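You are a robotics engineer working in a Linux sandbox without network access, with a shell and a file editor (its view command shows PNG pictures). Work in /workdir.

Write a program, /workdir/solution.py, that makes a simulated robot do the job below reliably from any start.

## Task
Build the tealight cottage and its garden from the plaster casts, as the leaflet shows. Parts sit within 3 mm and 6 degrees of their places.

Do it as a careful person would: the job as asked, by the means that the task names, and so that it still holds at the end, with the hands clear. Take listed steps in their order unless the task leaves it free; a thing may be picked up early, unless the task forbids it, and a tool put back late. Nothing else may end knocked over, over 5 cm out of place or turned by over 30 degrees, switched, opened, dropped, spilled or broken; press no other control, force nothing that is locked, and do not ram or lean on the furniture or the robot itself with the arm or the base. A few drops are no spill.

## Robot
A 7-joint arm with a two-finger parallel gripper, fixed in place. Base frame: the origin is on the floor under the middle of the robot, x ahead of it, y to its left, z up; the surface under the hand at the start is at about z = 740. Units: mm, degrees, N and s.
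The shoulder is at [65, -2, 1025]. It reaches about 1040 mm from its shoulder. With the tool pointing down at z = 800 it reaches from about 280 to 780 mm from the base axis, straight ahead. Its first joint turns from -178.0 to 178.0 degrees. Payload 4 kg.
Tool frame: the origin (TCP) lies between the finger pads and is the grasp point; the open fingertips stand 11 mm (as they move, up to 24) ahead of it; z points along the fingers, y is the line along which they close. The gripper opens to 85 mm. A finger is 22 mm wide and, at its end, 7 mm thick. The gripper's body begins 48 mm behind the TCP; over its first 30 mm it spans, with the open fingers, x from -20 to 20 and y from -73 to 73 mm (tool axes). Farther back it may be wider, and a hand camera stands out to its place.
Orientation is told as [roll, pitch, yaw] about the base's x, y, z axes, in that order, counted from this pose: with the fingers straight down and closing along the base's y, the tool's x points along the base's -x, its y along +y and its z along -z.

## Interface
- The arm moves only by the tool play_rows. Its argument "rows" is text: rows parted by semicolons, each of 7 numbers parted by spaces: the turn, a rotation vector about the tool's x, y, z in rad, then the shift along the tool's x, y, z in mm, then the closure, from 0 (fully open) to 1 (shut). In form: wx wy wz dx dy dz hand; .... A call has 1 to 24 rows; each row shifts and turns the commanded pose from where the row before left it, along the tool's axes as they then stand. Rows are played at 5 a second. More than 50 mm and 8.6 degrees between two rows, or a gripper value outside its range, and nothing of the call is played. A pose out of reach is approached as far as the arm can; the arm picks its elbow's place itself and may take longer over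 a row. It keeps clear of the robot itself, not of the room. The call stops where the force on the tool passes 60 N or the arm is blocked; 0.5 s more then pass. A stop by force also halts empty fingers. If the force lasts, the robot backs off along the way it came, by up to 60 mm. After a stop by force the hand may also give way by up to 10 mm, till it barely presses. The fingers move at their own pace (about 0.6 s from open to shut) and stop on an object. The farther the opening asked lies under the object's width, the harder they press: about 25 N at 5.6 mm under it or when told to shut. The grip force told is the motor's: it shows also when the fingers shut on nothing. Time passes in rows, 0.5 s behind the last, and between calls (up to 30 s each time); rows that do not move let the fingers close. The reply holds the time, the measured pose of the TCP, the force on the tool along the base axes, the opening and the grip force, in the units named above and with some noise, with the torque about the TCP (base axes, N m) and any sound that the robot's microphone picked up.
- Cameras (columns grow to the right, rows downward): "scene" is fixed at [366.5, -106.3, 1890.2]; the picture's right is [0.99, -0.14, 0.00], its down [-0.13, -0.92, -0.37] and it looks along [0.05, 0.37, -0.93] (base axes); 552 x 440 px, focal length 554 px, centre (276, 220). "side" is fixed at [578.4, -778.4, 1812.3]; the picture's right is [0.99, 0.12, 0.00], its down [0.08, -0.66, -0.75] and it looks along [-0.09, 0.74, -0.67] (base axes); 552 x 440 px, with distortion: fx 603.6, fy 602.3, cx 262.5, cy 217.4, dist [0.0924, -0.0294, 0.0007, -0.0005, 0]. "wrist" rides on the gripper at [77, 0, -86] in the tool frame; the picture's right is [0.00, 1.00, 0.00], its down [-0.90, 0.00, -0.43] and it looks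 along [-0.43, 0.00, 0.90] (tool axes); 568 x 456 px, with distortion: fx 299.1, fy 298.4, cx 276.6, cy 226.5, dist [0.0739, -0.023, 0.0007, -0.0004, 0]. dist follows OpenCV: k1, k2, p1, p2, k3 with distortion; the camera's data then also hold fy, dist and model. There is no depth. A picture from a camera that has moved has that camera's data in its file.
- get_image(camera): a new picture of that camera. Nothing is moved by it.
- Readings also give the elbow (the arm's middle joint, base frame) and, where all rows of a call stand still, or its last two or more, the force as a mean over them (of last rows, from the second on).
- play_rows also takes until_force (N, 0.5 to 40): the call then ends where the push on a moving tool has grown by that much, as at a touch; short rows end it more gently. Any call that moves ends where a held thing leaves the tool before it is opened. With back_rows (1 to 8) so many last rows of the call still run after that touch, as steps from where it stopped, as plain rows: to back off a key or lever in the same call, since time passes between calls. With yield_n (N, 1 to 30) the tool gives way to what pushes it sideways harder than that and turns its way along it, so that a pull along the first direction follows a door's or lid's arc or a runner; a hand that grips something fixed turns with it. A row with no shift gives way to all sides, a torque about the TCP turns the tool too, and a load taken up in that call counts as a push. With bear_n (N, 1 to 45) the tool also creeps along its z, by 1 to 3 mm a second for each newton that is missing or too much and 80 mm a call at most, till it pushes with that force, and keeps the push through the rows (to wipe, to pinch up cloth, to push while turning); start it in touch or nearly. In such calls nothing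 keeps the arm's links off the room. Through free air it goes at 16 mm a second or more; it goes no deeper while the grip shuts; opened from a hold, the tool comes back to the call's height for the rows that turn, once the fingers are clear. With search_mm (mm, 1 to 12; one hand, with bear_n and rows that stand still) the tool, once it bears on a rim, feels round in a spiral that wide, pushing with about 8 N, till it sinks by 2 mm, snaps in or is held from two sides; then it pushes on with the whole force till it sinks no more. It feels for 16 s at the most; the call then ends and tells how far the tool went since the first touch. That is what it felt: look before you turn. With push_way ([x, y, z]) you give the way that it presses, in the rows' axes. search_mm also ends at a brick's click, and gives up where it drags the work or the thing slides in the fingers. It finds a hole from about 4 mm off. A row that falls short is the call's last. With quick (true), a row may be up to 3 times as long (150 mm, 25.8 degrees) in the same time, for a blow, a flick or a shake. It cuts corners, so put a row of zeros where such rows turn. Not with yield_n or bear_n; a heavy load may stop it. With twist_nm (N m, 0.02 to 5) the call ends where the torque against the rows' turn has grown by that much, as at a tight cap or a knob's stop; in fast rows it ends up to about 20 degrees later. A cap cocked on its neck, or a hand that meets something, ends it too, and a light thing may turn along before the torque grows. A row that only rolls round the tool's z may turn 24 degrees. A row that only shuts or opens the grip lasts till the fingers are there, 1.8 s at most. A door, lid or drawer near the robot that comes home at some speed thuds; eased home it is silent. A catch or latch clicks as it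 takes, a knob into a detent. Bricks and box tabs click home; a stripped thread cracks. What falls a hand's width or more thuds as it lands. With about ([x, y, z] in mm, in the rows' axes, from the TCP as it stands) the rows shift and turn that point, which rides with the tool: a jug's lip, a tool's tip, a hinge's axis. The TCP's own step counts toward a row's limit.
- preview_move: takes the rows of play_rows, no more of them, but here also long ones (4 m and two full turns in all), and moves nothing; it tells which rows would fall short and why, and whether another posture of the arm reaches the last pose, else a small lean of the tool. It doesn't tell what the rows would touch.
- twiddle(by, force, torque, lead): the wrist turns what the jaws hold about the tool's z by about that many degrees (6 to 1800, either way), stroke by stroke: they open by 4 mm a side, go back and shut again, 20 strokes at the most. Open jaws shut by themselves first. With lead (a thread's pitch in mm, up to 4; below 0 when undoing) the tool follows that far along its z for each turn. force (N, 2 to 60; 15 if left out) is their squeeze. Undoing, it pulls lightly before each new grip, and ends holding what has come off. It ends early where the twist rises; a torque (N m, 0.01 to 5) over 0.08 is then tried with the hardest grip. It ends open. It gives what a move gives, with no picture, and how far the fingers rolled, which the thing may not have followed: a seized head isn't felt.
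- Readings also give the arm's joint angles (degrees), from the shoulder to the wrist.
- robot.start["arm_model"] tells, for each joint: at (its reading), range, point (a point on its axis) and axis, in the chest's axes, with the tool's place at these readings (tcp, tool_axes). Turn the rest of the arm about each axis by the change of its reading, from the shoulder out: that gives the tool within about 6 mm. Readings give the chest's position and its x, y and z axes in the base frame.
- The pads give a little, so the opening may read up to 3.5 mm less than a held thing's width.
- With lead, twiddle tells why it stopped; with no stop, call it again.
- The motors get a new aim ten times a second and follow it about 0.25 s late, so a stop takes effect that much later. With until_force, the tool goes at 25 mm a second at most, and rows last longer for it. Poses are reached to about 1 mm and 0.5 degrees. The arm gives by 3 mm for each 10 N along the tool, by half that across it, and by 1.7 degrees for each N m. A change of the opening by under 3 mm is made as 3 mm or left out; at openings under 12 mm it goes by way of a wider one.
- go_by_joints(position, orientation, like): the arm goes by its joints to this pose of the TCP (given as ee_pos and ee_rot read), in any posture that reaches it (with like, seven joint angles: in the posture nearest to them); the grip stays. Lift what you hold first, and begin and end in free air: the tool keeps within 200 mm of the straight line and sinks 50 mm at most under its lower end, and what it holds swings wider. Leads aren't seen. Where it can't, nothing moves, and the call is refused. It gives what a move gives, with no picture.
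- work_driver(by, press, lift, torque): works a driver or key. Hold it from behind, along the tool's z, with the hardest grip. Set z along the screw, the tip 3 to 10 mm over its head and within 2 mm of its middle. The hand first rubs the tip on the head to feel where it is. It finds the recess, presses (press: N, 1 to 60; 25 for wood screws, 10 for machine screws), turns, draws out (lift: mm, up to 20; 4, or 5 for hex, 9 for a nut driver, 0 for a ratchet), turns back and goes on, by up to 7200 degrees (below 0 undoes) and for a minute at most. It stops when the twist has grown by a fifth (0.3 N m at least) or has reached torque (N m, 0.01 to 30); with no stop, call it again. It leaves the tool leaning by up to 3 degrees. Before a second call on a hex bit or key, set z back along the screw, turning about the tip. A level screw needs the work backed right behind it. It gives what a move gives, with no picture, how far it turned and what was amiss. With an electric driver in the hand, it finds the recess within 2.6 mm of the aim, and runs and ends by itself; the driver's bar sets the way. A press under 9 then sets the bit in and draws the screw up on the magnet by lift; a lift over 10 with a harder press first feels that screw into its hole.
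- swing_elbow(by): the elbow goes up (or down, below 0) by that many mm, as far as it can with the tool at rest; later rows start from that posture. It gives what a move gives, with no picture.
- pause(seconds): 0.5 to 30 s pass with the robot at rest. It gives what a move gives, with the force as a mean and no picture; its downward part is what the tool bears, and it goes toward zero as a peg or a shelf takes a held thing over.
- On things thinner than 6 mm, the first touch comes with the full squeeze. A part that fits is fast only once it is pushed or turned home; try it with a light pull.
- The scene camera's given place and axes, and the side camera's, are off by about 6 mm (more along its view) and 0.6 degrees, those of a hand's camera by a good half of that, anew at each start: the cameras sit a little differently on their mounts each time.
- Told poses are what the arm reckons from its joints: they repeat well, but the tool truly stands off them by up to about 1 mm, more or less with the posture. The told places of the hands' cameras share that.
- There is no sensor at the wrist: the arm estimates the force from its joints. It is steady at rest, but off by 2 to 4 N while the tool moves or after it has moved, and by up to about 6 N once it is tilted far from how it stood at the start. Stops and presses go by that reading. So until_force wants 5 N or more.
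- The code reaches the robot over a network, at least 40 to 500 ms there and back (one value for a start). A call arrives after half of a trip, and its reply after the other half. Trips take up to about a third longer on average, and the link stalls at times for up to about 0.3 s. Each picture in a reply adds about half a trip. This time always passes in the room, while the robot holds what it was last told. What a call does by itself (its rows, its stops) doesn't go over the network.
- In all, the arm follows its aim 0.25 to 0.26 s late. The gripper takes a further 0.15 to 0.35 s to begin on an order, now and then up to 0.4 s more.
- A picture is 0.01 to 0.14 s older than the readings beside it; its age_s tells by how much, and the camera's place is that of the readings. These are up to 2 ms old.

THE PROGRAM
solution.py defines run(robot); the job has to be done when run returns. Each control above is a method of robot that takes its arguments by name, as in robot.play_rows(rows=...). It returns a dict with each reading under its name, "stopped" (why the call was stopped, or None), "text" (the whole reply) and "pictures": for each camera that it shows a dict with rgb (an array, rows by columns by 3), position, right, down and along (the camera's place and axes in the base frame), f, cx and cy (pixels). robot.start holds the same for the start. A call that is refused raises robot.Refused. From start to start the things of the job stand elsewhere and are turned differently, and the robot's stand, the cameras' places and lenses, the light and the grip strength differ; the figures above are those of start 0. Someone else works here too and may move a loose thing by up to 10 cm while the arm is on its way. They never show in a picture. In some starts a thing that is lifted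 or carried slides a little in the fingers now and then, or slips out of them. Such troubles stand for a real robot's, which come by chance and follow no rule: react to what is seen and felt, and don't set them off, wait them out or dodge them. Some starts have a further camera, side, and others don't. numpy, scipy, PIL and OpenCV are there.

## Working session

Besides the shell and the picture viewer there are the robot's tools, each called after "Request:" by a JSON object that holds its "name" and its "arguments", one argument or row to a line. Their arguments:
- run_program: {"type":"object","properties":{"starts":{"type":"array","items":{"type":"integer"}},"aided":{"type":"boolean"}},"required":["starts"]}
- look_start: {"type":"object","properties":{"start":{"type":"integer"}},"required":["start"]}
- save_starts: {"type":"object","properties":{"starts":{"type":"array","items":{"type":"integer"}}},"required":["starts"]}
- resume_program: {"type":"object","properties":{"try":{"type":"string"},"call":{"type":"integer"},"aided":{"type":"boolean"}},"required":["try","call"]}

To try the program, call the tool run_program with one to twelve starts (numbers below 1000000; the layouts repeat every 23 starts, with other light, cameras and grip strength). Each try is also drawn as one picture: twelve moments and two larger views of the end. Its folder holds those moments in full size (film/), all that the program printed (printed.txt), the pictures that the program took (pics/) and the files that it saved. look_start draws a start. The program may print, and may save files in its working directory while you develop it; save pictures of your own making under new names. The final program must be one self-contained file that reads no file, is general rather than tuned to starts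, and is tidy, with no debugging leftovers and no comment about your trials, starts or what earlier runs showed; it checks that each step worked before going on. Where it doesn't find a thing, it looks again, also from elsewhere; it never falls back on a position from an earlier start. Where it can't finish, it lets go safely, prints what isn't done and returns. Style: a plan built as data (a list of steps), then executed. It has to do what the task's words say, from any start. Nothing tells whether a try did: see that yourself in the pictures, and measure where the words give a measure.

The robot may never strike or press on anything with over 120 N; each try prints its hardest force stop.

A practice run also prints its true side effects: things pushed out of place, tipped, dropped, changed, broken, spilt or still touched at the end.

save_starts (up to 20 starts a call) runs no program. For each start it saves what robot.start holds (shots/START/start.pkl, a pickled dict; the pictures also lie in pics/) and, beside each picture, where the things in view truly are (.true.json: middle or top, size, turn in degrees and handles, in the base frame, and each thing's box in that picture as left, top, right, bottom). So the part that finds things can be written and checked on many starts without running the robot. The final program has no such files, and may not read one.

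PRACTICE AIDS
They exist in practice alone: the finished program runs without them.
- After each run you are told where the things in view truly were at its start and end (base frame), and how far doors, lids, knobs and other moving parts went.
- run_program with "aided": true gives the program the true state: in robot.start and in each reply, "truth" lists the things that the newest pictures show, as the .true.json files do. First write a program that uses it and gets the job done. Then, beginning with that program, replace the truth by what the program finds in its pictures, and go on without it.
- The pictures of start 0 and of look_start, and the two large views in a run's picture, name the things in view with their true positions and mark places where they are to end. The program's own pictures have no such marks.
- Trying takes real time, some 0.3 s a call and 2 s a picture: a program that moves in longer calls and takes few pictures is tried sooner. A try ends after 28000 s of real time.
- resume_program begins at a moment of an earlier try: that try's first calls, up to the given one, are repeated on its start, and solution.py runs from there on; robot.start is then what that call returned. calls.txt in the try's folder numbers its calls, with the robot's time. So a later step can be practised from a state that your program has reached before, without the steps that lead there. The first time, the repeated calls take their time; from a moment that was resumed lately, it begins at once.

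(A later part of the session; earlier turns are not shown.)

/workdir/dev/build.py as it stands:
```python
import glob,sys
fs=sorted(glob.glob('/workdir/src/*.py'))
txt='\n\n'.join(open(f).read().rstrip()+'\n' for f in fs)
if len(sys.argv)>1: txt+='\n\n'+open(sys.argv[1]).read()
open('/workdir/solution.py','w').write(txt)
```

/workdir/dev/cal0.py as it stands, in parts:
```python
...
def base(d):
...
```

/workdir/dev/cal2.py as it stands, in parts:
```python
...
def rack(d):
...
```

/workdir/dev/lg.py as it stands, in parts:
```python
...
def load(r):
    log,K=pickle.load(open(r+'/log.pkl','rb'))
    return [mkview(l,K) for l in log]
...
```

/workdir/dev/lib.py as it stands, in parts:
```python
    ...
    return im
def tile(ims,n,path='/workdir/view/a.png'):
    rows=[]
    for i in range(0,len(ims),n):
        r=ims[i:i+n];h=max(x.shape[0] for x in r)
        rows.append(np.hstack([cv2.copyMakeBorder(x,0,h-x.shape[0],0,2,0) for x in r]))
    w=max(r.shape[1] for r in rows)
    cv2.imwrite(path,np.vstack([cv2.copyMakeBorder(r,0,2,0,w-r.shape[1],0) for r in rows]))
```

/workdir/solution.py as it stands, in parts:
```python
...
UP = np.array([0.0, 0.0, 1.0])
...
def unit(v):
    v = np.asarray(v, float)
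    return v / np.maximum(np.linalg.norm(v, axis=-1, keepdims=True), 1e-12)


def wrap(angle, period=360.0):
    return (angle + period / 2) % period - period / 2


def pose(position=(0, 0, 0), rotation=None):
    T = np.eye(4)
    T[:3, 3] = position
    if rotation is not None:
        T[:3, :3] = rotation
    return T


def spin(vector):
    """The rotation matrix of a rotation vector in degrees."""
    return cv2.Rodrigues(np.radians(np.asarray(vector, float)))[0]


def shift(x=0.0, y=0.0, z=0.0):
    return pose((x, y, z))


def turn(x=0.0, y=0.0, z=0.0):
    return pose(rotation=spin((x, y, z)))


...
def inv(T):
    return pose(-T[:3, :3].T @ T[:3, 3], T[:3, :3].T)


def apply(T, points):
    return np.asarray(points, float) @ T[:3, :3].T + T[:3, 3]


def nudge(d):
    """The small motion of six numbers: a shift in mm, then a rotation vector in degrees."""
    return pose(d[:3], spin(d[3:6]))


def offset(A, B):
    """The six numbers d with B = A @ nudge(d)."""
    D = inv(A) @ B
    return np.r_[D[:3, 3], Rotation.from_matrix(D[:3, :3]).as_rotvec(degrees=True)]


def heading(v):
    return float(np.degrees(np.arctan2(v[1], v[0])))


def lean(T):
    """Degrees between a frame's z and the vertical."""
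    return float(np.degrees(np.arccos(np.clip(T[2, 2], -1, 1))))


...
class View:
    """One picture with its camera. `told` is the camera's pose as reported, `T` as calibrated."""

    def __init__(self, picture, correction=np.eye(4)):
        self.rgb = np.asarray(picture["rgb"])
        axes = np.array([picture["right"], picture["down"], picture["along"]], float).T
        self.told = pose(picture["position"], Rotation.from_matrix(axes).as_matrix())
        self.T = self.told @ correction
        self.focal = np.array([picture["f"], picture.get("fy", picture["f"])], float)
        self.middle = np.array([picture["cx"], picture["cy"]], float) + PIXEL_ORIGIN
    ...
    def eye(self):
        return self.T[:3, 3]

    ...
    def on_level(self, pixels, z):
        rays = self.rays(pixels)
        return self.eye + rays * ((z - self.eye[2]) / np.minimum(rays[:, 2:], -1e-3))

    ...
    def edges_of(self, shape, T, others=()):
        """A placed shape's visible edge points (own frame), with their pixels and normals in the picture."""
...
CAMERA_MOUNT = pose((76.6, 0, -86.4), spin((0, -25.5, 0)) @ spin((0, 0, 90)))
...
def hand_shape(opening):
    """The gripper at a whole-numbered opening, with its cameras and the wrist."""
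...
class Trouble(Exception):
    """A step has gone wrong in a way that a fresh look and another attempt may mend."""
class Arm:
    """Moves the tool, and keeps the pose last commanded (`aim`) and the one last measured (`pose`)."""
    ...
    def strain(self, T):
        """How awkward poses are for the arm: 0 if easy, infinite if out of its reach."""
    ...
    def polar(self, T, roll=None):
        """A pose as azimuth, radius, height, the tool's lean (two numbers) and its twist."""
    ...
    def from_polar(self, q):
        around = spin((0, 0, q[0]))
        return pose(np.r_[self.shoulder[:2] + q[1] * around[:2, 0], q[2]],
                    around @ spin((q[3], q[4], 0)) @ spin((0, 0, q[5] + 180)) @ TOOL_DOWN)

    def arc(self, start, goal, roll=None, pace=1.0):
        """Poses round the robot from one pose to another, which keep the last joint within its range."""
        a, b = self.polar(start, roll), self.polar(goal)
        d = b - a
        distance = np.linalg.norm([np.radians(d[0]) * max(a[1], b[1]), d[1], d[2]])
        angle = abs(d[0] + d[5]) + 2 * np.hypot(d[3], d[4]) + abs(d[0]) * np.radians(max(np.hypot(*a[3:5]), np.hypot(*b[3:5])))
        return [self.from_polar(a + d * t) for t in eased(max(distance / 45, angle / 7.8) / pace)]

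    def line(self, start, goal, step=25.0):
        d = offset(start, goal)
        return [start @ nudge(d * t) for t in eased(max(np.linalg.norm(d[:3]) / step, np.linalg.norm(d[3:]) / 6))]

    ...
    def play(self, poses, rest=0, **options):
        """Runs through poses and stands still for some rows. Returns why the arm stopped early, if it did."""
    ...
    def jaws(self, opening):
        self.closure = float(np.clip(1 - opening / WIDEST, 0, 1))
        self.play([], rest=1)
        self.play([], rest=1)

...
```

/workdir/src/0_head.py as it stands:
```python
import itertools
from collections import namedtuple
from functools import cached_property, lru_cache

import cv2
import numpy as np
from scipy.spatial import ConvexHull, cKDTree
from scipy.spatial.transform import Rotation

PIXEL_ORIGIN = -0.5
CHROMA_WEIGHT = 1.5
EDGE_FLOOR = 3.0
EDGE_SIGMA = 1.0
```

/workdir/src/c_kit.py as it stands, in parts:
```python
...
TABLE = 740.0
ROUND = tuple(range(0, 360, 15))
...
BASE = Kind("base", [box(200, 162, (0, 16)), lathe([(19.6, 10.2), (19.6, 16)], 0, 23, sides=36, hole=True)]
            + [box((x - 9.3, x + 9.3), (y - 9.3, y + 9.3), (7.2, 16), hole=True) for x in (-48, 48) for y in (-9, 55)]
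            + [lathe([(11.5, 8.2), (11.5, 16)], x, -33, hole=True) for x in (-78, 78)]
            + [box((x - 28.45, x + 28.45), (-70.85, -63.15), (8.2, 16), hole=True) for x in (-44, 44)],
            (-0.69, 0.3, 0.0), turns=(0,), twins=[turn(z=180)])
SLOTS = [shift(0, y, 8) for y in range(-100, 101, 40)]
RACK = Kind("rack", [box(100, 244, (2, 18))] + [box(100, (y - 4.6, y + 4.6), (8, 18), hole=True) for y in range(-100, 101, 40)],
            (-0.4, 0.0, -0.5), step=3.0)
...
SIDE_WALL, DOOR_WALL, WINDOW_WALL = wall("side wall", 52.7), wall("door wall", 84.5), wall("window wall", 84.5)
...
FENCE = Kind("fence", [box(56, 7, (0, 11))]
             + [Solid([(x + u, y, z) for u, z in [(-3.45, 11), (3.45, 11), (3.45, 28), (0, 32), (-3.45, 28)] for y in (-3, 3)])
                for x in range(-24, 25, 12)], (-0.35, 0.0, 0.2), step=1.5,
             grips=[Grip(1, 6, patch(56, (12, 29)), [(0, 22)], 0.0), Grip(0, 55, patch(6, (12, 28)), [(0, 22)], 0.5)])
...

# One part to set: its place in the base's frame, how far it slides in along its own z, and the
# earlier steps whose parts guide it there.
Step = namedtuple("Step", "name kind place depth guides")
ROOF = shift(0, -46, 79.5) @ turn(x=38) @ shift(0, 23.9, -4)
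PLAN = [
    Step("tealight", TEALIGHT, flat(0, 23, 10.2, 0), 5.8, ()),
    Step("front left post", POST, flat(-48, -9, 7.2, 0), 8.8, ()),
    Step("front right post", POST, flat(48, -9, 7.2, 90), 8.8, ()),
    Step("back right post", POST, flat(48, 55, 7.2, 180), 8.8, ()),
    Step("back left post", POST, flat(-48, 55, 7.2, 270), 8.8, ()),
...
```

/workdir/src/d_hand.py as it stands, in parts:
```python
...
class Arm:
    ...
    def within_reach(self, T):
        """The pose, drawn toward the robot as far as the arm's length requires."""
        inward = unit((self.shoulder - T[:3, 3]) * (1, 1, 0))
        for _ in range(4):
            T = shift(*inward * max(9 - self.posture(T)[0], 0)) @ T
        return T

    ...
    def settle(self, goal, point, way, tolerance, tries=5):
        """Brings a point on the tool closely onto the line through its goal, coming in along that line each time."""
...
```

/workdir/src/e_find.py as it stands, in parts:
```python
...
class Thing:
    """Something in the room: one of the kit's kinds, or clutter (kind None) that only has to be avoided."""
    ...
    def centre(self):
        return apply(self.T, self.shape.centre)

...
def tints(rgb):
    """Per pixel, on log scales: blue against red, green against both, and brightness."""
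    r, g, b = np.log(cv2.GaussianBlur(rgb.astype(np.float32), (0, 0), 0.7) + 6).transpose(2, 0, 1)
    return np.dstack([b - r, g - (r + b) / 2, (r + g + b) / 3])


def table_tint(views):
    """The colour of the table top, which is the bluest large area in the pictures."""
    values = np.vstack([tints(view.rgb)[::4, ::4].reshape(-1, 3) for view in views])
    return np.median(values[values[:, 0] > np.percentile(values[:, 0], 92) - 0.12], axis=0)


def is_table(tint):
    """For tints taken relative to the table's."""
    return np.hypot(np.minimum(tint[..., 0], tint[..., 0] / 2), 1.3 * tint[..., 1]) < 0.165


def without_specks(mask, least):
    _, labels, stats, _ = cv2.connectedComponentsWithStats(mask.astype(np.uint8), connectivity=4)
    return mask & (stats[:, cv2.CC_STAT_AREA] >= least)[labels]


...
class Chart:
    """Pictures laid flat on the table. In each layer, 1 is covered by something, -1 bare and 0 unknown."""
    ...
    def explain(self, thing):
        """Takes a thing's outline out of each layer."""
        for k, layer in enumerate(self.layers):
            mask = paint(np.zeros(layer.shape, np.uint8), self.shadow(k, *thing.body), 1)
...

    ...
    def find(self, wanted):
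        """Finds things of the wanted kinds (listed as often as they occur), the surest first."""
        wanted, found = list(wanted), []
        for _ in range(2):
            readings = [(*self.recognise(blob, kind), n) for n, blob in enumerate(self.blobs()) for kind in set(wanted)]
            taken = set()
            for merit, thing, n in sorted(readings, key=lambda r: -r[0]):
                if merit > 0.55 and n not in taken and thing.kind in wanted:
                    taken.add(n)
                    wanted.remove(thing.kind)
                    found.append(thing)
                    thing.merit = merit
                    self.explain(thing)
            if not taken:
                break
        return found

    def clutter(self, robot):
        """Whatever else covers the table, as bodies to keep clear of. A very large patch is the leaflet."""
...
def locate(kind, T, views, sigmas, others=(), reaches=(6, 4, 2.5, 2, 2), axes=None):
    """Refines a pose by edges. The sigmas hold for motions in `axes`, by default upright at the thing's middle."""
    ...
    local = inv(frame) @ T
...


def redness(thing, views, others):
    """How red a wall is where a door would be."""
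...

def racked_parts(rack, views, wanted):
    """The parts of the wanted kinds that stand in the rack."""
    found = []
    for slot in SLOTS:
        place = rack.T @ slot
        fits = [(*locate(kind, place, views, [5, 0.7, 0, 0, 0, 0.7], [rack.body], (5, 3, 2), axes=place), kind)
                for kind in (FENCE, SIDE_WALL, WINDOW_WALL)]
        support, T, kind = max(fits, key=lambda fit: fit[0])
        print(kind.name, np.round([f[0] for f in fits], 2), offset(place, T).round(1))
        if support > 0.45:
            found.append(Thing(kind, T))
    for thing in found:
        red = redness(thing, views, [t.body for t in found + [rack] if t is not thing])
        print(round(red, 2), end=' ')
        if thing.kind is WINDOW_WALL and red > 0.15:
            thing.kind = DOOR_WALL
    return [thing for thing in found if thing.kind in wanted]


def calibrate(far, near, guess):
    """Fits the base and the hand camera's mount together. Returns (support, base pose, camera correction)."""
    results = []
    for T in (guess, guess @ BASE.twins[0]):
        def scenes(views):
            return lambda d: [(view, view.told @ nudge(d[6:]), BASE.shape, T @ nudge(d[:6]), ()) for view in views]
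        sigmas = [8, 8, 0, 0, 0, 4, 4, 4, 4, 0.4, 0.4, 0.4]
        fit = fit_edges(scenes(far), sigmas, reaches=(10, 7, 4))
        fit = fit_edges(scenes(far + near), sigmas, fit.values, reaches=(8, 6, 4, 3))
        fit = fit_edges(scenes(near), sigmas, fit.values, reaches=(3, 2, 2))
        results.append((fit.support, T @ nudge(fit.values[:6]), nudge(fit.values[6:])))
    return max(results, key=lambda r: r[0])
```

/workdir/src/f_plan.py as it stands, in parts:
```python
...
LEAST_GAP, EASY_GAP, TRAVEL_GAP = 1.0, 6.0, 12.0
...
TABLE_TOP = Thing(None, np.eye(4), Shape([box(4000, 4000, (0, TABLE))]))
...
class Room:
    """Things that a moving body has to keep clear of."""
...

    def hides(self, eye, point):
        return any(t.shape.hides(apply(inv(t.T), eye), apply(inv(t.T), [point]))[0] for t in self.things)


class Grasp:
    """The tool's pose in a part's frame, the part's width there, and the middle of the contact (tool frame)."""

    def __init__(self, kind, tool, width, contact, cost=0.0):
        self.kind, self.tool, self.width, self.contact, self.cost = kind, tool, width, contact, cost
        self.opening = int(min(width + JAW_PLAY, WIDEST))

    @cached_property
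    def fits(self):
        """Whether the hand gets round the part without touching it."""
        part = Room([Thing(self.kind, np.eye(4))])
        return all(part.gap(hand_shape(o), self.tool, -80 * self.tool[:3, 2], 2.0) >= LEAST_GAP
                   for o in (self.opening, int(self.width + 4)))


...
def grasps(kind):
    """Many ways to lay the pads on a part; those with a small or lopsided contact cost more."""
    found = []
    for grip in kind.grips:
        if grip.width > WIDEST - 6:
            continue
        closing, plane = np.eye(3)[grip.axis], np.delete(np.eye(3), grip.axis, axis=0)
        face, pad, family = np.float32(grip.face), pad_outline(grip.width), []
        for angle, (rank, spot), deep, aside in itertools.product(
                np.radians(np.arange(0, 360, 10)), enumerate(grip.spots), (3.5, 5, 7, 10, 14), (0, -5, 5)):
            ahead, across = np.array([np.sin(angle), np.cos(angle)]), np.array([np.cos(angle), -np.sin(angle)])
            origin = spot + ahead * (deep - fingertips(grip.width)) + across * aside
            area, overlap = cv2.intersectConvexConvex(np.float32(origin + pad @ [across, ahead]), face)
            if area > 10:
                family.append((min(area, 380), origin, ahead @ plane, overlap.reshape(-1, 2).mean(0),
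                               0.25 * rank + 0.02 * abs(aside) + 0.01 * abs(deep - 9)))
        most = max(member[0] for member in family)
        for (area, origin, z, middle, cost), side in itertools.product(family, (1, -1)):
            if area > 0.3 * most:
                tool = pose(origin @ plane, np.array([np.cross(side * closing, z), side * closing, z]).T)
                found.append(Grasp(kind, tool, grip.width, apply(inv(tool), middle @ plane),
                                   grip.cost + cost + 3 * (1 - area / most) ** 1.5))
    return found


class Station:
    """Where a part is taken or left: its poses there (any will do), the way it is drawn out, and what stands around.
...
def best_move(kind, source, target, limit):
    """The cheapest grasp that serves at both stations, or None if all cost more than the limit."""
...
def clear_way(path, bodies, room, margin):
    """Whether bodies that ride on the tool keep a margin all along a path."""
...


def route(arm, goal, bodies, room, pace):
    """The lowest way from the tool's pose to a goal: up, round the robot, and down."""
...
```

```bash
cd /workdir && sed -i 's/(3.5, 5, 7, 10, 14), (0, -5, 5))/(1, 2.5, 4, 5.5, 7.5, 10, 14), (0, -4, 4, -8, 8))/' src/f_plan.py && python3 - <<'E'
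p='src/e_find.py';s=open(p).read()
s=s.replace("                    thing.merit = merit\n","")
a=s.index("def racked_parts");b=s.index("def calibrate")
s=s[:a]+'''def racked_parts(rack, views):
    """The parts that stand in the rack."""
    found = {}
    for n in list(range(len(SLOTS))) * 2:
        found.pop(n, None)
        place, others = rack.T @ SLOTS[n], [t.body for t in (rack, *found.values())]
        fits = [(*locate(kind, place, views, [4, 0.7, 0, 0, 0, 0.7], others, (6, 3, 2), axes=place), kind)
                for kind in (FENCE, SIDE_WALL, WINDOW_WALL)]
        support, T, kind = max(fits, key=lambda fit: fit[0])
        trace("slot", n, kind.name, np.round([f[0] for f in fits], 2))
        if support > 0.55:
            found[n] = Thing(kind, T)
    for thing in found.values():
        if thing.kind is WINDOW_WALL and redness(thing, views, [t.body for t in (rack, *found.values()) if t is not thing]) > 0.04:
            thing.kind = DOOR_WALL
    return list(found.values())


'''+s[b:]
open(p,'w').write(s)
E
cat >> src/0_head.py <<'E'


def trace(*words):
    pass
E
cat > src/g_build.py <<'E'
# ---------------------------------------------------------------- building

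SURVEY_HEIGHT = 1050.0
GATE = 1.5
TOUCH = 6.0
EASY_MOVE, HARDEST_MOVE, REGRASP_COST = 3.0, 9.0, 1.5


class Builder:
    """Keeps track of what stands where, and carries out the steps of the plan."""

    def __init__(self, robot):
        self.robot, self.arm = robot, Arm(robot)
        self.base = self.rack = self.table = self.outline = None
        self.loose, self.clutter = [], []
        self.built = {}
        self.held = self.grasp = None

    # What stands where. Built parts are kept in the base's frame and the held part in the tool's.

    def standing(self):
        return {step.name: Thing(step.kind, self.base.T @ T) for step, T in self.built.items()}

    def things(self, without=None):
        fixed = [thing for thing in (self.base, self.rack) if thing]
        return [t for t in fixed + list(self.standing().values()) + self.loose + self.clutter if t is not without]

    def room(self, without=None):
        return Room([TABLE_TOP] + self.things(without))

    def bodies(self, views, without=None):
        """What may hide edges in these pictures."""
        carried = [(self.held.shape, views[-1].tool @ self.held.T)] if self.held and without is not self.held else []
        return carried + [t.body for t in self.things(without) if t.kind and not (without and np.allclose(t.T, without.T))]

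    def riders(self):
        return [(hand_shape(int(self.arm.opening)), np.eye(4))] + ([self.held.body] if self.held else [])

    # Getting about and looking

    def travel(self, goal):
        self.arm.move(route(self.arm, goal, self.riders(), self.room(), 0.6 if self.held else 1.0), rest=2)

    def look_at(self, point, distance, earlier=()):
        """Takes a picture of a point, from a direction unlike those of the earlier pictures."""
        arm, room, options = self.arm, self.room(), []
        azimuth, now = heading(point - arm.shoulder), arm.polar(arm.pose, arm.roll)[5]
        for side, tilt, twist in itertools.product((0, -20, 20), range(-60, 11, 10), range(-135, 136, 45)):
            T = arm.from_polar([azimuth, 0, 0, side, tilt, twist])
            sight = (T @ CAMERA_MOUNT)[:3, :3] @ unit([0, -0.1, 1])
            T = shift(*(point - distance * sight - (T @ CAMERA_MOUNT)[:3, 3])) @ T
            slant = np.degrees(np.arccos(-sight[2]))
            alike = sum(np.exp(-(np.linalg.norm(sight - unit(point - view.eye)) / 0.45) ** 2) for view in earlier)
            options.append((arm.strain(T) + ((slant - 20) / 18) ** 2 + 3 * alike + abs(side) / 60 + abs(twist - now) / 250, T))
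        for cost, T in sorted(options, key=lambda option: option[0]):
            if np.isfinite(cost) and clear_way([T], self.riders(), room, TRAVEL_GAP) and not room.hides((T @ CAMERA_MOUNT)[:3, 3], point + 60 * UP):
                self.travel(T)
                return arm.look()
        raise Trouble("there is no place to look from")

    def look_round(self, point, distance, count):
        views = []
        for _ in range(count):
            views.append(self.look_at(point, distance, views))
        return views

    def sweep(self, rings):
        """Pictures from above the whole table, taken along rings round the robot."""
        arm, views = self.arm, []
        arm.move(line(arm.pose, arm.within_reach(pose(np.r_[arm.pose[:2, 3], SURVEY_HEIGHT], arm.pose[:3, :3]))))
        for radius, step in rings:
            stops = [arm.from_polar([azimuth, radius, SURVEY_HEIGHT, 0, -25.5, 0]) for azimuth in range(-150, 151, step)]
            stops = [T for T in stops if cv2.pointPolygonTest(self.outline, (T @ CAMERA_MOUNT)[:2, 3].tolist(), True) > -90]
            if stops and np.linalg.norm((stops[-1] - arm.pose)[:3, 3]) < np.linalg.norm((stops[0] - arm.pose)[:3, 3]):
                stops.reverse()
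            for T in stops:
                arm.move(arm.arc(arm.pose, T, arm.roll), rest=2)
                views.append(arm.look())
        return views

    def survey(self):
        """Finds the base, calibrates the hand camera on it, and lists all else on the table."""
        scene = View(self.robot.start["pictures"]["scene"])
        top = is_table(tints(scene.rgb) - table_tint([scene]))
        top = without_specks(cv2.morphologyEx(top.astype(np.uint8), cv2.MORPH_OPEN, np.ones((5, 5))) > 0, 1500)
        self.outline = cv2.convexHull(scene.on_level(np.argwhere(top)[::5, ::-1], TABLE)[:, :2].astype(np.float32))
        views = self.sweep([(350, 30), (640, 20)])
        self.table = table_tint(views)
        chart = Chart(views, self.table)
        found = chart.find([BASE])
        if not found:
            raise Trouble("the base was not found")
        self.base, self.clutter = found[0], chart.clutter(self.arm.shoulder)
        azimuth, radius = self.arm.polar(self.base.T)[:2]
        near = []
        for tilt, twist in [(0, -135), (0, -45), (0, 45), (0, 135), (-25, 0)]:
            self.travel(self.arm.from_polar([azimuth, min(radius, 640), TABLE + 130, 0, tilt, twist]))
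            near.append(self.arm.look())
        support, self.base.T, self.arm.correction = calibrate(views, near, self.base.T)
        trace("calibrated", round(support, 2), offset(np.eye(4), self.arm.correction).round(2))
        if support < 0.75:
            raise Trouble("the base is not where it seemed to be")
        for view in views:
            view.T = view.told @ self.arm.correction
        self.take_stock(views)

    def needed(self):
        return [step.kind for step in PLAN if step not in self.built]

    def take_stock(self, views):
        chart = Chart(views, self.table)
        for thing in [self.base, *self.standing().values()]:
            chart.explain(thing)
        self.rack, self.loose = next(iter(chart.find([RACK])), None), []
        if self.rack:
            close = self.look_round(self.rack.centre + 20 * UP, 270, 3)
            self.rack.T = locate(RACK, self.rack.T, close, [5, 5, 0, 0, 0, 4], reaches=(10, 6, 4, 2, 2))[1]
            self.loose = racked_parts(self.rack, close)
        wanted = self.needed()
        for thing in self.loose:
            chart.explain(thing)
            if thing.kind in wanted:
                wanted.remove(thing.kind)
        self.loose += chart.find(wanted)
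        self.clutter = chart.clutter(self.arm.shoulder)
        trace("stock", [(t.kind.name, *t.centre[:2].round()) for t in self.loose])

    def pin_down(self, thing, views):
        """Refines a loose part's pose; where poses look alike from afar, it takes the one that fits best."""
        kind, others = thing.kind, self.bodies(views, thing)
        middle = shift(*kind.shape.centre)
        guesses = [thing.T] + [thing.T @ middle @ twin @ inv(middle) for twin in kind.twins]
        guesses = [shift(z=apply(thing.T, kind.shape.corners)[:, 2].min() - apply(T, kind.shape.corners)[:, 2].min()) @ T for T in guesses]
        about = shift(*thing.centre)
        for yaws, reaches in (((0,), (6, 4, 2.5, 2)), ((-25, -10, 0, 10, 25), (12, 8, 5, 3, 2))):
            fits = [locate(kind, about @ turn(z=yaw) @ inv(about) @ T, views, [5, 5, 0.2, 0.1, 0.1, 8], others, reaches)
                    for T in guesses for yaw in yaws]
            support, T = max(fits, key=lambda fit: fit[0])
            trace("pin", kind.name, np.round([f[0] for f in fits], 2), offset(thing.T, T).round(1), show=(views[-1], kind.shape, T, others))
            if support > 0.6:
                thing.T = T
                return
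        raise Lost(thing)

    # Choosing what to do

    def source(self, thing, room):
        poses = [thing.T @ turn(z=angle) for angle in thing.kind.turns]
        return Station(self.arm, room, poses, 40 * UP, 45)

    def target(self, step, room):
        place = self.base.T @ step.place
        return Station(self.arm, room, [place @ turn(z=angle) for angle in step.kind.turns], (step.depth + 15) * place[:3, 2], 25)

    def free_spot(self, thing, room):
        """A bare spot on the table within easy reach, as near to a thing as may be."""
        azimuth, options = self.arm.polar(thing.T)[0], []
        for turned, radius in itertools.product(range(-90, 91, 4), range(380, 641, 20)):
            spot = self.arm.from_polar([azimuth + turned, radius, TABLE, 0, 0, 0])[:3, 3]
            free = min([cv2.pointPolygonTest(self.outline, spot[:2].tolist(), True)]
                       + [-cv2.pointPolygonTest(foot, spot[:2].tolist(), True) for foot in room.feet])
            short = max(thing.shape.radius + 55 - free, 0)
            options.append((short / 10 + np.linalg.norm(spot - thing.centre) / 250 + abs(radius - 520) / 150, tuple(spot)))
        return shift(*min(options)[1])

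    def next_move(self, thing, step):
        """A move straight to the part's place, or else one to a spot where it can be grasped better."""
        kind, room = thing.kind, self.room(thing)
        source, target = self.source(thing, room), self.target(step, room)
        direct = best_move(kind, source, target, HARDEST_MOVE)
        best = (direct.cost if direct else 2 * HARDEST_MOVE, direct, True)
        if best[0] > EASY_MOVE:
            spot = self.free_spot(thing, room)
            for yaw in range(0, 360, 360 if kind.turns is ROUND else 45):
                bench = self.source(Thing(kind, spot @ turn(z=yaw)), room)
                onward = best_move(kind, bench, target, min(best[0] - REGRASP_COST, HARDEST_MOVE))
                first = onward and best_move(kind, source, bench, min(best[0] - REGRASP_COST - onward.cost, HARDEST_MOVE))
                if first:
                    best = (first.cost + onward.cost + REGRASP_COST, first, False)
        return best

    # Taking and setting

    def hover(self, thing, tool):
        """The tool drawn back from a grasp till it is above the part."""
        rise = apply(thing.T, thing.shape.corners)[:, 2].max() + 12 - apply(tool, hand_shape(40).corners)[:, 2].min()
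        return self.arm.within_reach(tool @ shift(z=-max(rise / -tool[2, 2], 35)))

    def take(self, thing, step):
        """Looks closely at a part, grasps and lifts it. Returns the move that it was grasped for."""
        arm, views = self.arm, []
        for _ in range(4):
            _, move, final = self.next_move(thing, step)
            if not move:
                raise Trouble("no grasp suits it")
            above = self.hover(thing, move.source @ move.grasp.tool)
            if views and np.linalg.norm(offset(arm.pose, above)) < 14:
                break
            if abs(arm.opening - move.grasp.opening) > 3:
                arm.jaws(move.grasp.opening)
            self.travel(above)
            views.append(arm.look())
            self.pin_down(thing, views)
        grasp, thing.T = move.grasp, move.source
        trace("grasp", final, round(move.cost, 1), grasp.width, "lean", round(180 - lean(thing.T @ grasp.tool)), round(180 - lean(move.target @ grasp.tool)))
        if abs(arm.opening - grasp.opening) > 3:
            arm.jaws(grasp.opening)
        tool = thing.T @ grasp.tool
        arm.move(line(arm.pose, self.hover(thing, tool)), rest=0)
        arm.move(line(arm.pose, tool, 5), until_force=TOUCH + 3)
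        arm.settle(tool, grasp.contact, -tool[:3, 2], 0.8, tries=2)
        views.append(arm.look())
        support, T = locate(thing.kind, thing.T, views[-1:], [1, 1, 0.2, 0.1, 0.1, 1], self.bodies(views, thing), (4, 2.5, 2))
        trace("between", round(support, 2), offset(thing.T, T).round(2), offset(tool, arm.pose).round(2), show=(views[-1], thing.shape, T, ()))
        if support < 0.4:
            raise Lost(thing)
        inside = inv(arm.pose) @ T
        arm.jaws(0)
        trace("opening", arm.opening, arm.force)
        if abs(arm.opening + 1 - grasp.width) > 4:
            raise Trouble("the fingers did not close on it as expected")
        slip = offset(inv(grasp.tool) @ inv(inv(grasp.tool)), inside @ grasp.tool) * (1, 0, 1, 0, 1, 0)
        self.loose.remove(thing)
        self.held, self.grasp = Thing(thing.kind, nudge(slip) @ inv(grasp.tool)), grasp
        arm.move(line(arm.pose, shift(z=30) @ arm.pose, 10), rest=2)
        self.check_hold(arm.look())
        return move, final

    def check_hold(self, view):
        """Measures how the part sits between the fingers."""
        held, others = self.held, self.bodies([view], self.held)
        axes = view.tool @ shift(*self.grasp.contact)
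        support, T = locate(held.kind, view.tool @ held.T, [view], [0.4, 0.3, 0.2, 0.3, 0.3, 0.3], others, (4, 2.5, 2, 2), axes)
        wide = locate(held.kind, view.tool @ held.T, [view], [4, 0.4, 4, 0.4, 6, 0.6], others, (10, 6, 4, 2.5, 2, 2), axes)
        trace("hold", round(support, 2), offset(inv(axes) @ view.tool @ held.T @ inv(inv(axes) @ view.tool @ held.T), inv(axes) @ T @ inv(inv(axes) @ view.tool @ held.T)).round(2),
              round(wide[0], 2), offset(np.eye(4), inv(axes) @ wide[1] @ inv(inv(axes) @ view.tool @ held.T)).round(2), show=(view, held.shape, T, others))
        if wide[0] > support + 0.08:
            support, T = wide
        if support < 0.4:
            raise Trouble("the part is not in the hand as expected")
        held.T = inv(view.tool) @ T

    def find_base(self, views):
        support, T = locate(BASE, self.base.T, views, [2, 2, 0.7, 0.15, 0.15, 1], self.bodies(views, self.base), (6, 3, 2, 2))
        trace("base", round(support, 2), offset(self.base.T, T).round(2))
        if support < 0.5:
            raise Lost(self.base)
        self.base.T = T

    def sight(self, step, turned):
        """Looks at the held part and its place. Returns the tool's pose that seats it."""
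        view = self.arm.look()
        self.check_hold(view)
        self.find_base([view])
        place = self.base.T @ step.place
        if step.guides:
            tops, moves = [], []
            for name in step.guides:
                guide = self.standing()[name]
                support, T = locate(guide.kind, guide.T, [view], [0.4, 0.4, 0.1, 0.2, 0.2, 0.7], self.bodies([view], guide), (3, 2, 2))
                top = (0, 0, guide.shape.corners[:, 2].max() - 7)
                nominal = apply(self.base.T @ STEPS[name].place, top)
                tops.append(nominal)
                moves.append((apply(T, top) - nominal) * (1, 1, 0))
                trace("guide", name, round(support, 2), (moves[-1] @ self.base.T[:3, :3]).round(2), show=(view, guide.shape, T, self.bodies([view], guide)))
            between = tops[-1] - tops[0]
            yaw = wrap(heading(between + moves[-1] - moves[0]) - heading(between))
            place = shift(*np.mean(moves, axis=0)) @ pose(place[:3, 3], spin((0, 0, yaw)) @ place[:3, :3])
        return place @ turned @ inv(self.held.T)

    def insert(self, step, move):
        """Carries the held part to its place and lets it down into it."""
        arm, way = self.arm, (self.base.T @ step.place)[:3, 2]
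        turned = inv(self.base.T @ step.place) @ move.target
        self.travel(shift(*way * (step.depth + 15)) @ move.target @ inv(self.held.T))
        for attempt in range(5):
            for _ in range(4):
                seat = self.sight(step, turned)
                gate, foot = shift(*way * (step.depth + GATE)) @ seat, self.held.T[:3, 3]
                miss = apply(arm.pose, foot) - apply(gate, foot)
                trace("miss", (miss @ self.base.T[:3, :3]).round(2), offset(gate, arm.pose)[3:].round(2))
                if np.linalg.norm(np.cross(miss, way)) < 0.22 and abs(miss @ way) < 1 and np.linalg.norm(offset(gate, arm.pose)[3:]) < 0.5:
                    break
                arm.move(line(arm.pose, shift(*way * 3) @ gate, 6), rest=0)
                arm.settle(gate, foot, way, 0.15)
            start, left = arm.pose, (arm.pose[:3, 3] - seat[:3, 3]) @ way
            depths = np.r_[np.arange(0.7, min(left, 4.3), 0.7), np.arange(5, left, 4), left]
            stopped = arm.play([shift(*-way * depth) @ start for depth in depths], rest=1, until_force=TOUCH)
            left = (arm.pose[:3, 3] - seat[:3, 3]) @ way
            trace("pressed", stopped, round(left, 2), arm.force, ((apply(arm.pose, foot) - apply(seat, foot)) @ self.base.T[:3, :3]).round(2))
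            if left < 1.5:
                return
            arm.move(line(arm.pose, shift(*way * 3) @ gate, 6), rest=2)
        raise Trouble("it does not go in")

    def set_down(self, target):
        """Stands the held part on the table."""
        arm = self.arm
        self.travel(shift(z=20) @ target @ inv(self.held.T))
        self.check_hold(arm.look())
        tool = target @ inv(self.held.T)
        arm.move(line(arm.pose, shift(z=4) @ tool, 6))
        arm.play([shift(z=z) @ tool for z in np.arange(3, -1.1, -0.7)], rest=1, until_force=TOUCH)
        self.loose.append(self.let_go())

    def let_go(self):
        """Opens the hand and draws it back. Returns the part where it was left."""
        arm = self.arm
        thing = Thing(self.held.kind, arm.pose @ self.held.T)
        arm.jaws(self.grasp.opening)
        self.held = None
        arm.move(line(arm.pose, self.hover(thing, arm.pose), 15), rest=2)
        return thing

    def verify(self, step, views):
        """Whether a part shows in its place."""
        place = Thing(step.kind, self.base.T @ step.place)
        support, T = locate(step.kind, place.T, views, [1.5, 1.5, 1.5, 1.5, 1.5, 2], self.bodies(views, place), (5, 3, 2, 2))
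        miss = offset(place.T, T)
        trace("verify", step.name, round(support, 2), miss.round(2), show=(views[-1], place.shape, T, self.bodies(views, place)))
        return support > 0.45 and np.linalg.norm(miss[:3]) < 2.5 and np.linalg.norm(miss[3:]) < 5

    def carry_out(self, step):
        for _ in range(4):
            options = [(self.next_move(thing, step)[0], n) for n, thing in enumerate(self.loose) if thing.kind is step.kind]
            if not options:
                raise Trouble("no such part was found")
            move, final = self.take(self.loose[min(options)[1]], step)
            if final:
                self.insert(step, move)
                self.let_go()
                views = [self.arm.look()]
                self.built[step] = step.place
                self.find_base(views)
                if not self.verify(step, views):
                    raise Trouble("it does not sit in its place")
                return
            self.set_down(move.target)
        raise Trouble("no grasp suits it")


class Lost(Trouble):
    """A thing is not where it was last seen."""

    def __init__(self, thing):
        super().__init__(f"the {thing.kind.name} is not where it was")
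        self.thing = thing


def run(robot):
    builder = Builder(robot)
    builder.survey()
    for step in PLAN:
        trace("STEP", step.name)
        builder.carry_out(step)
E
python3 - <<'E'
p='/workdir/src/c_kit.py';s=open(p).read()
s+="STEPS = {step.name: step for step in PLAN}\n"
s=s.replace('Step = namedtuple("Step", "name kind place depth guides")\n','')
s=s.replace('''# One part to set: its place in the base's frame, how far it slides in along its own z, and the
# earlier steps whose parts guide it there.
''','''
class Step:
    """One part to set: its place in the base's frame, how far it slides in along its own z, and the
    earlier steps whose parts carry or guide it."""

    def __init__(self, name, kind, place, depth, guides=()):
        self.name, self.kind, self.place, self.depth, self.guides = name, kind, place, depth, guides


''').replace(", ()),","),")
open(p,'w').write(s)
p='/workdir/src/f_plan.py';s=open(p).read()
s=s.replace('''    def hides(self, eye, point):''','''    @cached_property
    def feet(self):
        """The things' outlines as seen from above."""
        return [cv2.convexHull(apply(t.T, t.shape.corners)[:, :2].astype(np.float32)) for t in self.things if t is not TABLE_TOP]

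    def hides(self, eye, point):''')
open(p,'w').write(s)
E
cat > dev/t_debug.py <<'E'
def _debug():
    import pickle,time,traceback
    global trace,run
    np.set_printoptions(precision=2,suppress=True,linewidth=200,legacy='1.25')
    log=[];lines=[];shows=[];state={}
    look=Arm.look
    def mylook(self):
        v=look(self);v.index=len(log);log.append(('v',v.rgb,v.told,v.opening));state['arm']=self;return v
    Arm.look=mylook
    def trace(*w,show=None):
        tag=''
        if show:
            v,shape,T,others=show;tag='[%d/%d] '%(len(shows),v.index)
            shows.append((v.index,v.edges_of(shape,T,others)[1],str(w[0]),T))
        lines.append(tag+' '.join(str(x) for x in w))
    real=run
    def run(robot):
        t0=time.process_time()
        try: real(robot)
        except Exception:
            lines.append(traceback.format_exc());print('\n'.join(lines[-4:])[-1500:])
        open('trace.txt','w').write('\n'.join(lines)+'\ncpu %.0f\n'%(time.process_time()-t0))
        pickle.dump((log,{k:v for k,v in robot.start['pictures']['wrist'].items() if k!='rgb'}),open('log.pkl','wb'))
        pickle.dump((shows,state['arm'].correction),open('shows.pkl','wb'))
_debug()
E
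cat > dev/sh.py <<'E'
# python3 dev/sh.py run ncols scale idx...   (idx: show index, or vN for a whole view)
import sys,pickle,glob,cv2,numpy as np
r=glob.glob('/workdir/runs/%s*'%sys.argv[1])[0];n=int(sys.argv[2]);size=float(sys.argv[3])
log,K=pickle.load(open(r+'/log.pkl','rb'));shows,corr=pickle.load(open(r+'/shows.pkl','rb'))
ims=[]
for a in sys.argv[4:]:
    vi,P,name=(int(a[1:]),np.zeros((0,2)),'') if a[0]=='v' else shows[int(a.rstrip('n'))][:3]
    im=np.clip((log[vi][1][:,:,::-1]/255.)**0.7*255,0,255).astype('uint8')
    lo,hi=(np.maximum(P.min(0)-22,0).astype(int),np.minimum(P.max(0)+22,(568,456)).astype(int)) if len(P) else (np.array([0,0]),np.array([568,456]))
    sc=size/max(hi-lo)
    im=cv2.resize(im[lo[1]:hi[1],lo[0]:hi[0]],None,fx=sc,fy=sc,interpolation=cv2.INTER_CUBIC)
    if a[-1]!='n':
        for u in ((P-lo+0.5)*sc-0.5): cv2.circle(im,(int(round(u[0]*16)),int(round(u[1]*16))),16,(0,0,255),-1,cv2.LINE_AA,4)
    cv2.putText(im,a+' '+name,(3,14),0,0.5,(0,255,255),1);ims.append(im)
rows=[]
for i in range(0,len(ims),n):
    q=ims[i:i+n];h=max(x.shape[0] for x in q);rows.append(np.hstack([cv2.copyMakeBorder(x,0,h-x.shape[0],0,2,0) for x in q]))
w=max(x.shape[1] for x in rows)
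cv2.imwrite('/workdir/view/a.png',np.vstack([cv2.copyMakeBorder(x,0,2,0,w-x.shape[1],0) for x in rows]))
E
sed -i 's/def trace(\*words):/def trace(*words, show=None):/' src/0_head.py
python3 dev/s6.py runs/008_start3 | grep -i -e slab -e none -e ridge -e teal; python3 dev/build.py dev/t_debug.py; python3 -c "exec(open('solution.py').read())"
```

```text
 tealight           cost 3.0 (g 1.4) w 38 r 818 lean 20/20 tipz 11 roll 3/-110 1.6s
  right gable NONE 0.0s
 ridge              cost 1.5 (g 1.2) w 16 r 643 lean 0/0 tipz 3 roll -9/-92 0.9s
 back slab          cost 2.0 (g 1.2) w 22 r 639 lean 40/2 tipz 16 roll 122/-2 0.3s
 front slab         cost 1.7 (g 1.2) w 22 r 514 lean 30/8 tipz 15 roll 49/-2 0.0s
```

Request:
{"name": "run_program", "arguments": {
  "starts": [0]
}}

```text
start 0: the program ran to its end; ended at 700 s after 444 calls; force stops 0; side effects: ct side0 is still touched; picture: runs/009_start0/film.png
truly, at the start (base frame, mm): garden base middle [398.0, 271.0, 748.0], turned -106.0 degrees; battery tealight middle [620.0, 233.0, 757.0], turned -88.0 degrees; corner post middle [326.0, 112.0, 776.0], turned -40.0 degrees; corner post middle [250.0, 188.0, 776.0], turned 152.0 degrees; corner post middle [526.0, 398.0, 776.0], turned -84.0 degrees; corner post middle [74.0, 480.0, 776.0], turned 148.0 degrees; picket fence middle [180.0, 322.0, 764.0], turned -45.0 degrees; picket fence middle [209.0, 350.0, 764.0], turned -45.0 degrees; side wall middle [237.0, 378.0, 776.0], turned -45.0 degrees; side wall middle [265.0, 407.0, 776.0], turned -45.0 degrees; door wall middle [293.0, 435.0, 776.0], turned -45.0 degrees; window wall middle [322.0, 463.0, 776.0], turned -45.0 degrees; cottage gable middle [-9.0, 564.0, 770.0],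 turned -60.0 degrees; roof slab middle [801.0, 61.0, 754.0], turned -47.0 degrees; chimney pot middle [569.0, 205.0, 752.0], turned -111.0 degrees; potted fir middle [576.0, 1.0, 769.0], turned -29.0 degrees
truly, at the end (base frame, mm): garden base middle [398.0, 271.0, 748.0], turned -106.0 degrees; battery tealight middle [420.0, 264.0, 767.0], turned 135.0 degrees; corner post middle [463.0, 301.0, 783.0], turned 164.0 degrees; corner post middle [437.0, 209.0, 783.0], turned 74.0 degrees; corner post middle [376.0, 227.0, 783.0], turned -16.0 degrees; corner post middle [402.0, 320.0, 783.0], turned -106.0 degrees; picket fence middle [180.0, 322.0, 764.0], turned -45.0 degrees; picket fence middle [209.0, 350.0, 764.0], turned -45.0 degrees; side wall middle [405.0, 218.0, 843.0], turned -17.0 degrees; side wall middle [432.0, 311.0, 784.0], turned 163.0 degrees; door wall middle [293.0, 435.0, 776.0], turned -45.0 degrees; window wall middle [450.0, 256.0, 784.0], turned 74.0 degrees; cottage gable middle [-9.0, 564.0, 770.0], turned -60.0 degrees; roof slab middle [801.0, 61.0, 754.0], turned -47.0 degrees; chimney pot middle [569.0, 205.0, 752.0], turned -111.0 degrees; potted fir middle [576.0, 1.0, 769.0], turned -29.0 degrees
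[124/100] guide back right post 0.86 [ 0.25 -0.15 -0.  ]
miss [-0.05  0.02 -0.22] [-0.11 -0.03 -0.2 ]
pressed stopped in row 7: the force on the tool changed by as much as was asked; the commanded pose now lies on the row's line, as far along as the tool got 56.48 [-1.   0.2  1.1] [-0.1   0.34 56.48]
Traceback (most recent call last):
  File "solution.py", line 1467, in run
    try: real(robot)
         ~~~~^^^^^^^
  File "solution.py", line 1446, in run
    builder.carry_out(step)
    ~~~~~~~~~~~~~~~~~^^^^^^
  File "solution.py", line 1421, in carry_out
    self.insert(step, move)
    ~~~~~~~~~~~^^^^^^^^^^^^
  File "solution.py", line 1385, in insert
    raise Trouble("it does not go in")
<run_path>.Trouble: it does not go in
```

```bash
cd /workdir && wc -l src/* && cut -c1-170 runs/009_start0/trace.txt | sed 's/stopped in row/row/; s/: the force on the tool changed by as much as was asked; the commanded pose now lies on the row.s line, as far along as the tool got//' | head -120
```

```text
   17 src/0_head.py
  190 src/a_geom.py
  145 src/b_view.py
  130 src/c_kit.py
  192 src/d_hand.py
  234 src/e_find.py
  169 src/f_plan.py
  355 src/g_build.py
 1432 total
calibrated 0.98 [-0.47 -3.28  4.27  0.09 -0.28  0.31]
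slot 0 window wall [0.29 0.76 0.93]
slot 1 window wall [0.38 0.77 0.91]
slot 2 side wall [0.36 0.88 0.64]
slot 3 side wall [0.34 0.86 0.6 ]
slot 4 fence [0.83 0.49 0.41]
slot 5 fence [0.79 0.34 0.25]
slot 0 window wall [0.29 0.76 0.93]
slot 1 window wall [0.38 0.77 0.91]
slot 2 side wall [0.36 0.88 0.64]
slot 3 side wall [0.34 0.86 0.6 ]
slot 4 fence [0.83 0.49 0.41]
slot 5 fence [0.79 0.34 0.25]
stock [('window wall', 322.0, 462.0), ('door wall', 294.0, 434.0), ('side wall', 265.0, 406.0), ('side wall', 237.0, 378.0), ('fence', 208.0, 350.0), ('fence', 180.0, 322
STEP tealight
[0/19] pin tealight [0.82] [-0.8  0.9 -0.  -0.   0.  -0.2]
grasp True 1.6 38.2 lean 0 0
[1/20] between 0.76 [-0.09 -0.13  0.03  0.    0.01  0.  ] [-0.02  0.34 -0.24  0.15 -0.04  0.24]
opening 37.5 [0.6 0.3 1.5]
[2/21] hold 0.74 [-0.03 -0.02  0.01  0.02 -0.01  0.  ] 0.57 [-0.03  0.12 -0.82  0.07  3.6   0.01]
[3/22] hold 0.75 [ 0.06 -0.08  0.02 -0.01 -0.02 -0.  ] 0.76 [-0.09 -0.08  0.24 -0.04 -0.25 -0.01]
base 0.96 [-0.25  0.31  0.14 -0.12 -0.07 -0.03]
miss [-0.26  0.19 12.3 ] [ 0.13  0.   -0.  ]
[4/23] hold 0.76 [-0.1  -0.04 -0.   -0.02  0.01 -0.  ] 0.74 [-0.32 -0.03  0.27 -0.06 -0.15 -0.01]
base 0.95 [-0.01 -0.02 -0.23 -0.04 -0.    0.01]
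miss [0.64 0.12 0.44] [0.09 0.03 0.01]
[5/24] hold 0.76 [ 0.03  0.01  0.01 -0.02 -0.   -0.  ] 0.75 [-0.21  0.05  0.32 -0.05 -0.24 -0.01]
base 0.96 [-0.22  0.12  0.4  -0.02  0.    0.01]
miss [ 0.19  0.18 -0.35] [0.08 0.03 0.01]
[6/25] hold 0.73 [ 0.03  0.    0.01 -0.01 -0.01 -0.  ] 0.73 [-0.03 -0.    0.13 -0.03 -0.28 -0.  ]
base 0.96 [ 0.22 -0.06 -0.09  0.   -0.02 -0.  ]
miss [ 0.01 -0.03  0.71] [ 0.05  0.01 -0.  ]
pressed None 0.11 [0.1 0.1 0.6] [-0.26  0.41  0.12]
base 0.97 [ 0.1   0.01 -0.17 -0.01  0.02 -0.02]
[7/26] verify tealight 0.86 [-0.11  0.34 -0.14  0.01  0.25  0.02]
STEP front left post
[8/27] pin post [0.85 0.73 0.55 0.65] [-1.5  0.2 -0.   0.   0.  12.2]
[9/28] pin post [0.8  0.62 0.51 0.66] [-0.1 -0.3  0.1  0.   0.   0.4]
[10/29] pin post [0.8  0.63 0.49 0.6 ] [-0.1  0.   0.1  0.  -0.  -0.1]
grasp True 0.0 17.8 lean 0 0
[11/30] between 0.77 [ 0.15  0.04  0.    0.01  0.   -0.05] [ 0.16  0.02  0.14 -0.17 -0.1  -0.31]
opening 18.0 [1.2 1.  1.9]
[12/31] hold 0.66 [-0.15 -0.11 -0.02 -0.08  0.02  0.01] 0.79 [-1.67 -0.16  1.57 -0.29 -0.12  0.15]
[13/32] hold 0.73 [ 0.05  0.01  0.01 -0.04 -0.02  0.02] 0.72 [ 0.11  0.01 -0.05 -0.05 -0.09  0.04]
base 0.96 [ 0.62 -0.56 -0.29  0.05  0.02  0.04]
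miss [ 0.64  0.55 13.81] [ 0.15 -0.03  0.18]
[14/33] hold 0.73 [ 0.1  -0.02 -0.03  0.03  0.17 -0.  ] 0.73 [ 0.32 -0.01 -0.28  0.04  0.2  -0.02]
base 0.97 [ 0.19 -0.13  0.46  0.04  0.01  0.  ]
miss [-0.48 -0.67 -0.51] [-0.23  0.32 -0.34]
[15/34] hold 0.7 [-0.08 -0.01  0.01  0.05 -0.12 -0.01] 0.75 [-0.39 -0.02  0.38  0.02  1.63  0.02]
base 0.97 [-0.05  0.02 -0.29  0.    0.02  0.03]
miss [-0.26  0.    0.62] [-0.17  0.22 -0.01]
[16/35] hold 0.71 [ 0.12  0.03 -0.02 -0.01  0.17  0.  ] 0.71 [ 0.61  0.04 -0.56 -0.01 -0.01 -0.01]
base 0.97 [ 0.02  0.14 -0.   -0.01 -0.   -0.02]
miss [-0.12 -1.05  0.23] [-0.15  0.38  0.  ]
pressed None -0.16 [2.7 0.6 1.1] [-0.21  0.07 -0.16]
base 0.97 [-0.14 -0.12  0.21  0.01  0.01  0.01]
[17/36] verify front left post 0.92 [-0.25 -0.18  0.21  0.23  0.04 -0.07]
STEP front right post
[18/37] pin post [0.57 0.77 0.87 0.64] [  1.1  -0.4  -0.    0.   -0.  170.5]
grasp True 0.0 17.8 lean 0 0
[19/38] between 0.81 [-0.02  0.15 -0.03  0.01 -0.01 -0.05] [-0.67  0.   -0.74 -0.13 -0.01  0.13]
opening 18.0 [0.7 0.9 1.2]
[20/39] hold 0.76 [-0.09 -0.2   0.02 -0.01 -0.15 -0.01] 0.79 [-0.69 -0.21  0.83 -0.03  0.03 -0.02]
[21/40] hold 0.74 [ 0.17 -0.05  0.07 -0.01 -0.1  -0.  ] 0.68 [-0.98 -0.03  1.35 -0.    0.57  0.  ]
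base 0.94 [ 0.02  0.99 -0.16 -0.01 -0.02 -0.02]
miss [ 0.03 -1.64 14.84] [-0.03  0.08 -0.08]
[22/41] hold 0.82 [-0.03 -0.    0.01 -0.04 -0.04  0.  ] 0.79 [-0.92  0.01  1.28 -0.07  2.37 -0.01]
base 0.95 [-0.18 -0.05  0.22  0.01 -0.02 -0.01]
miss [0.39 0.32 0.07] [-0.11  0.08 -0.09]
[23/42] hold 0.84 [-0.01  0.    0.02  0.04 -0.11 -0.  ] 0.85 [-1.2  -0.01  1.54  0.06  2.03  0.03]
base 0.96 [ 0.07  0.14 -0.33  0.02 -0.01 -0.01]
miss [-0.38  0.34 -0.25] [ 0.41 -0.15 -0.04]
[24/43] hold 0.81 [ 0.02 -0.    0.02  0.01 -0.04  0.01] 0.83 [-1.09  0.    1.42  0.03  2.09  0.06]
base 0.95 [-0.02 -0.17  0.06 -0.02  0.01  0.02]
miss [-0.45 -0.02  0.24] [-0.06 -0.11 -0.03]
pressed None -0.16 [-0.1  0.7  2.6] [ 0.09  0.29 -0.16]
base 0.96 [-0.23  0.15  0.01 -0.01 -0.02 -0.  ]
[25/44] verify front right post 0.94 [-0.16 -0.29  0.02  0.09  0.02 -0.47]
STEP back right post
[26/45] pin post [0.26 0.35 0.33 0.23] [-0.6  0.4 -0.   0.   0.  88.8]
[27/45] pin post [0.7  0.71 0.26 0.72 0.35 0.9  0.9  0.92 0.91 0.32 0.82 0.83 0.84 0.84 0.24 0.64 0.65 0.41 0.25 0.3 ] [-0.5 -2.6 -0.   0.   0.  88.5]
grasp True 0.2 17.8 lean 10 10
[28/46] between 0.76 [-0.23 -0.06 -0.05  0.01  0.01 -0.12] [ 0.03  0.32 -0.05  0.24 -0.19  0.06]
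opening 18.0 [0.  1.3 1.6]
[29/47] hold 0.79 [-0.06 -0.02 -0.01 -0.16 -0.04  0.05] 0.83 [-0.44 -0.12  0.51 -0.27  0.16  0.19]
[30/48] hold 0.8 [ 0.   -0.06  0.01 -0.13 -0.01  0.04] 0.82 [-0.22 -0.08  0.3  -0.16  0.13  0.11]
base 0.97 [-0.46 -0.21  0.21  0.01 -0.07 -0.  ]
miss [-0.28 -0.31 13.39] [ 0.25 -0.1  -0.52]
[31/49] hold 0.81 [ 0.   -0.02 -0.01 -0.01  0.03 -0.  ] 0.82 [ 0.3  -0.03  0.07 -0.03  1.36  0.03]
base 0.97 [-0.15 -0.06 -0.01 -0.03 -0.05  0.01]
miss [ 0.12 -0.12  0.15] [ 0.14 -0.19 -0.03]
pressed None 0.44 [-1.4  1.8  1.6] [ 0.3  -0.19  0.45]
base 0.97 [ 0.16 -0.28  0.01 -0.01  0.01  0.03]
[32/50] verify back right post 0.95 [ 0.01 -0.23  0.   -0.05 -0.01  0.3 ]
STEP back left post
[33/51] pin post [0.48 0.52 0.71 0.7 ] [  -0.8    1.1   -0.    -0.    -0.  -179.9]
grasp True 0.2 17.8 lean 10 10
[34/52] between 0.62 [ 0.17  0.06 -0.    0.   -0.01 -0.31] [-0.27 -0.11 -0.26  0.04 -0.05  0.07]
opening 18.0 [0.2 1.3 1.5]
[35/53] hold 0.73 [ 0.15 -0.04  0.02 -0.11 -0.03  0.03] 0.81 [ 0.41 -0.06 -0.39 -0.12 -2.43  0.14]
[36/54] hold 0.78 [ 0.22  0.02  0.07 -0.04 -0.08 -0.01] 0.8 [ 0.13  0.   -0.11 -0.08 -2.26  0.05]
base 0.95 [-0.22 -0.42  0.2  -0.05  0.07 -0.04]
miss [-0.13 -0.26 12.98] [ 0.44  0.16 -0.52]
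[37/55] hold 0.76 [ 0.09  0.01  0.04 -0.01 -0.04 -0.01] 0.79 [-0.12  0.01  0.72 -0.01  1.17 -0.04]
base 0.94 [-0.15 -0.03  0.1   0.01  0.01  0.04]
miss [ 0.07 -0.5  -0.26] [0.05 0.18 0.04]
[38/56] hold 0.76 [ 0.02 -0.01  0.03 -0.06 -0.02  0.  ] 0.78 [-0.29 -0.    0.94 -0.04  1.74 -0.03]
base 0.93 [-0.04  0.01  0.03 -0.02  0.04 -0.01]
miss [-0.25 -0.18 -0.32] [0.02 0.18 0.03]
[39/57] hold 0.74 [-0.03 -0.    0.03 -0.04 -0.03  0.01] 0.79 [-0.44  0.01  0.9  -0.03  1.35 -0.02]
base 0.93 [ 0.1  -0.23 -0.18  0.01  0.02  0.02]
miss [ 0.    0.04 -0.47] [-0.05 -0.03  0.24]
pressed row 9 7.53 [-1.3  0
[40/58] hold 0.73 [-0.01  0.    0.02 -0.05 -0.02  0.01] 0.81 [-0.61  0.02  0.12 -0.04 -1.81  0.03]
base 0.93 [ 0.19  0.17 -0.04 -0.01  0.01 -0.05]
miss [ 0.01 -1.05  2.96] [-0.06 -0.04  0.22]
[41/59] hold 0.71 [-0.03 -0.    0.02 -0.02 -0.02 -0.01] 0.76 [-0.36  0.01  0.69 -0.02  0.96 -0.07]
base 0.95 [-0.04  0.17  0.05  0.   -0.01  0.02]
miss [ 0.28  0.05 -0.45] [-0.22 -0.04 -0.29]
```

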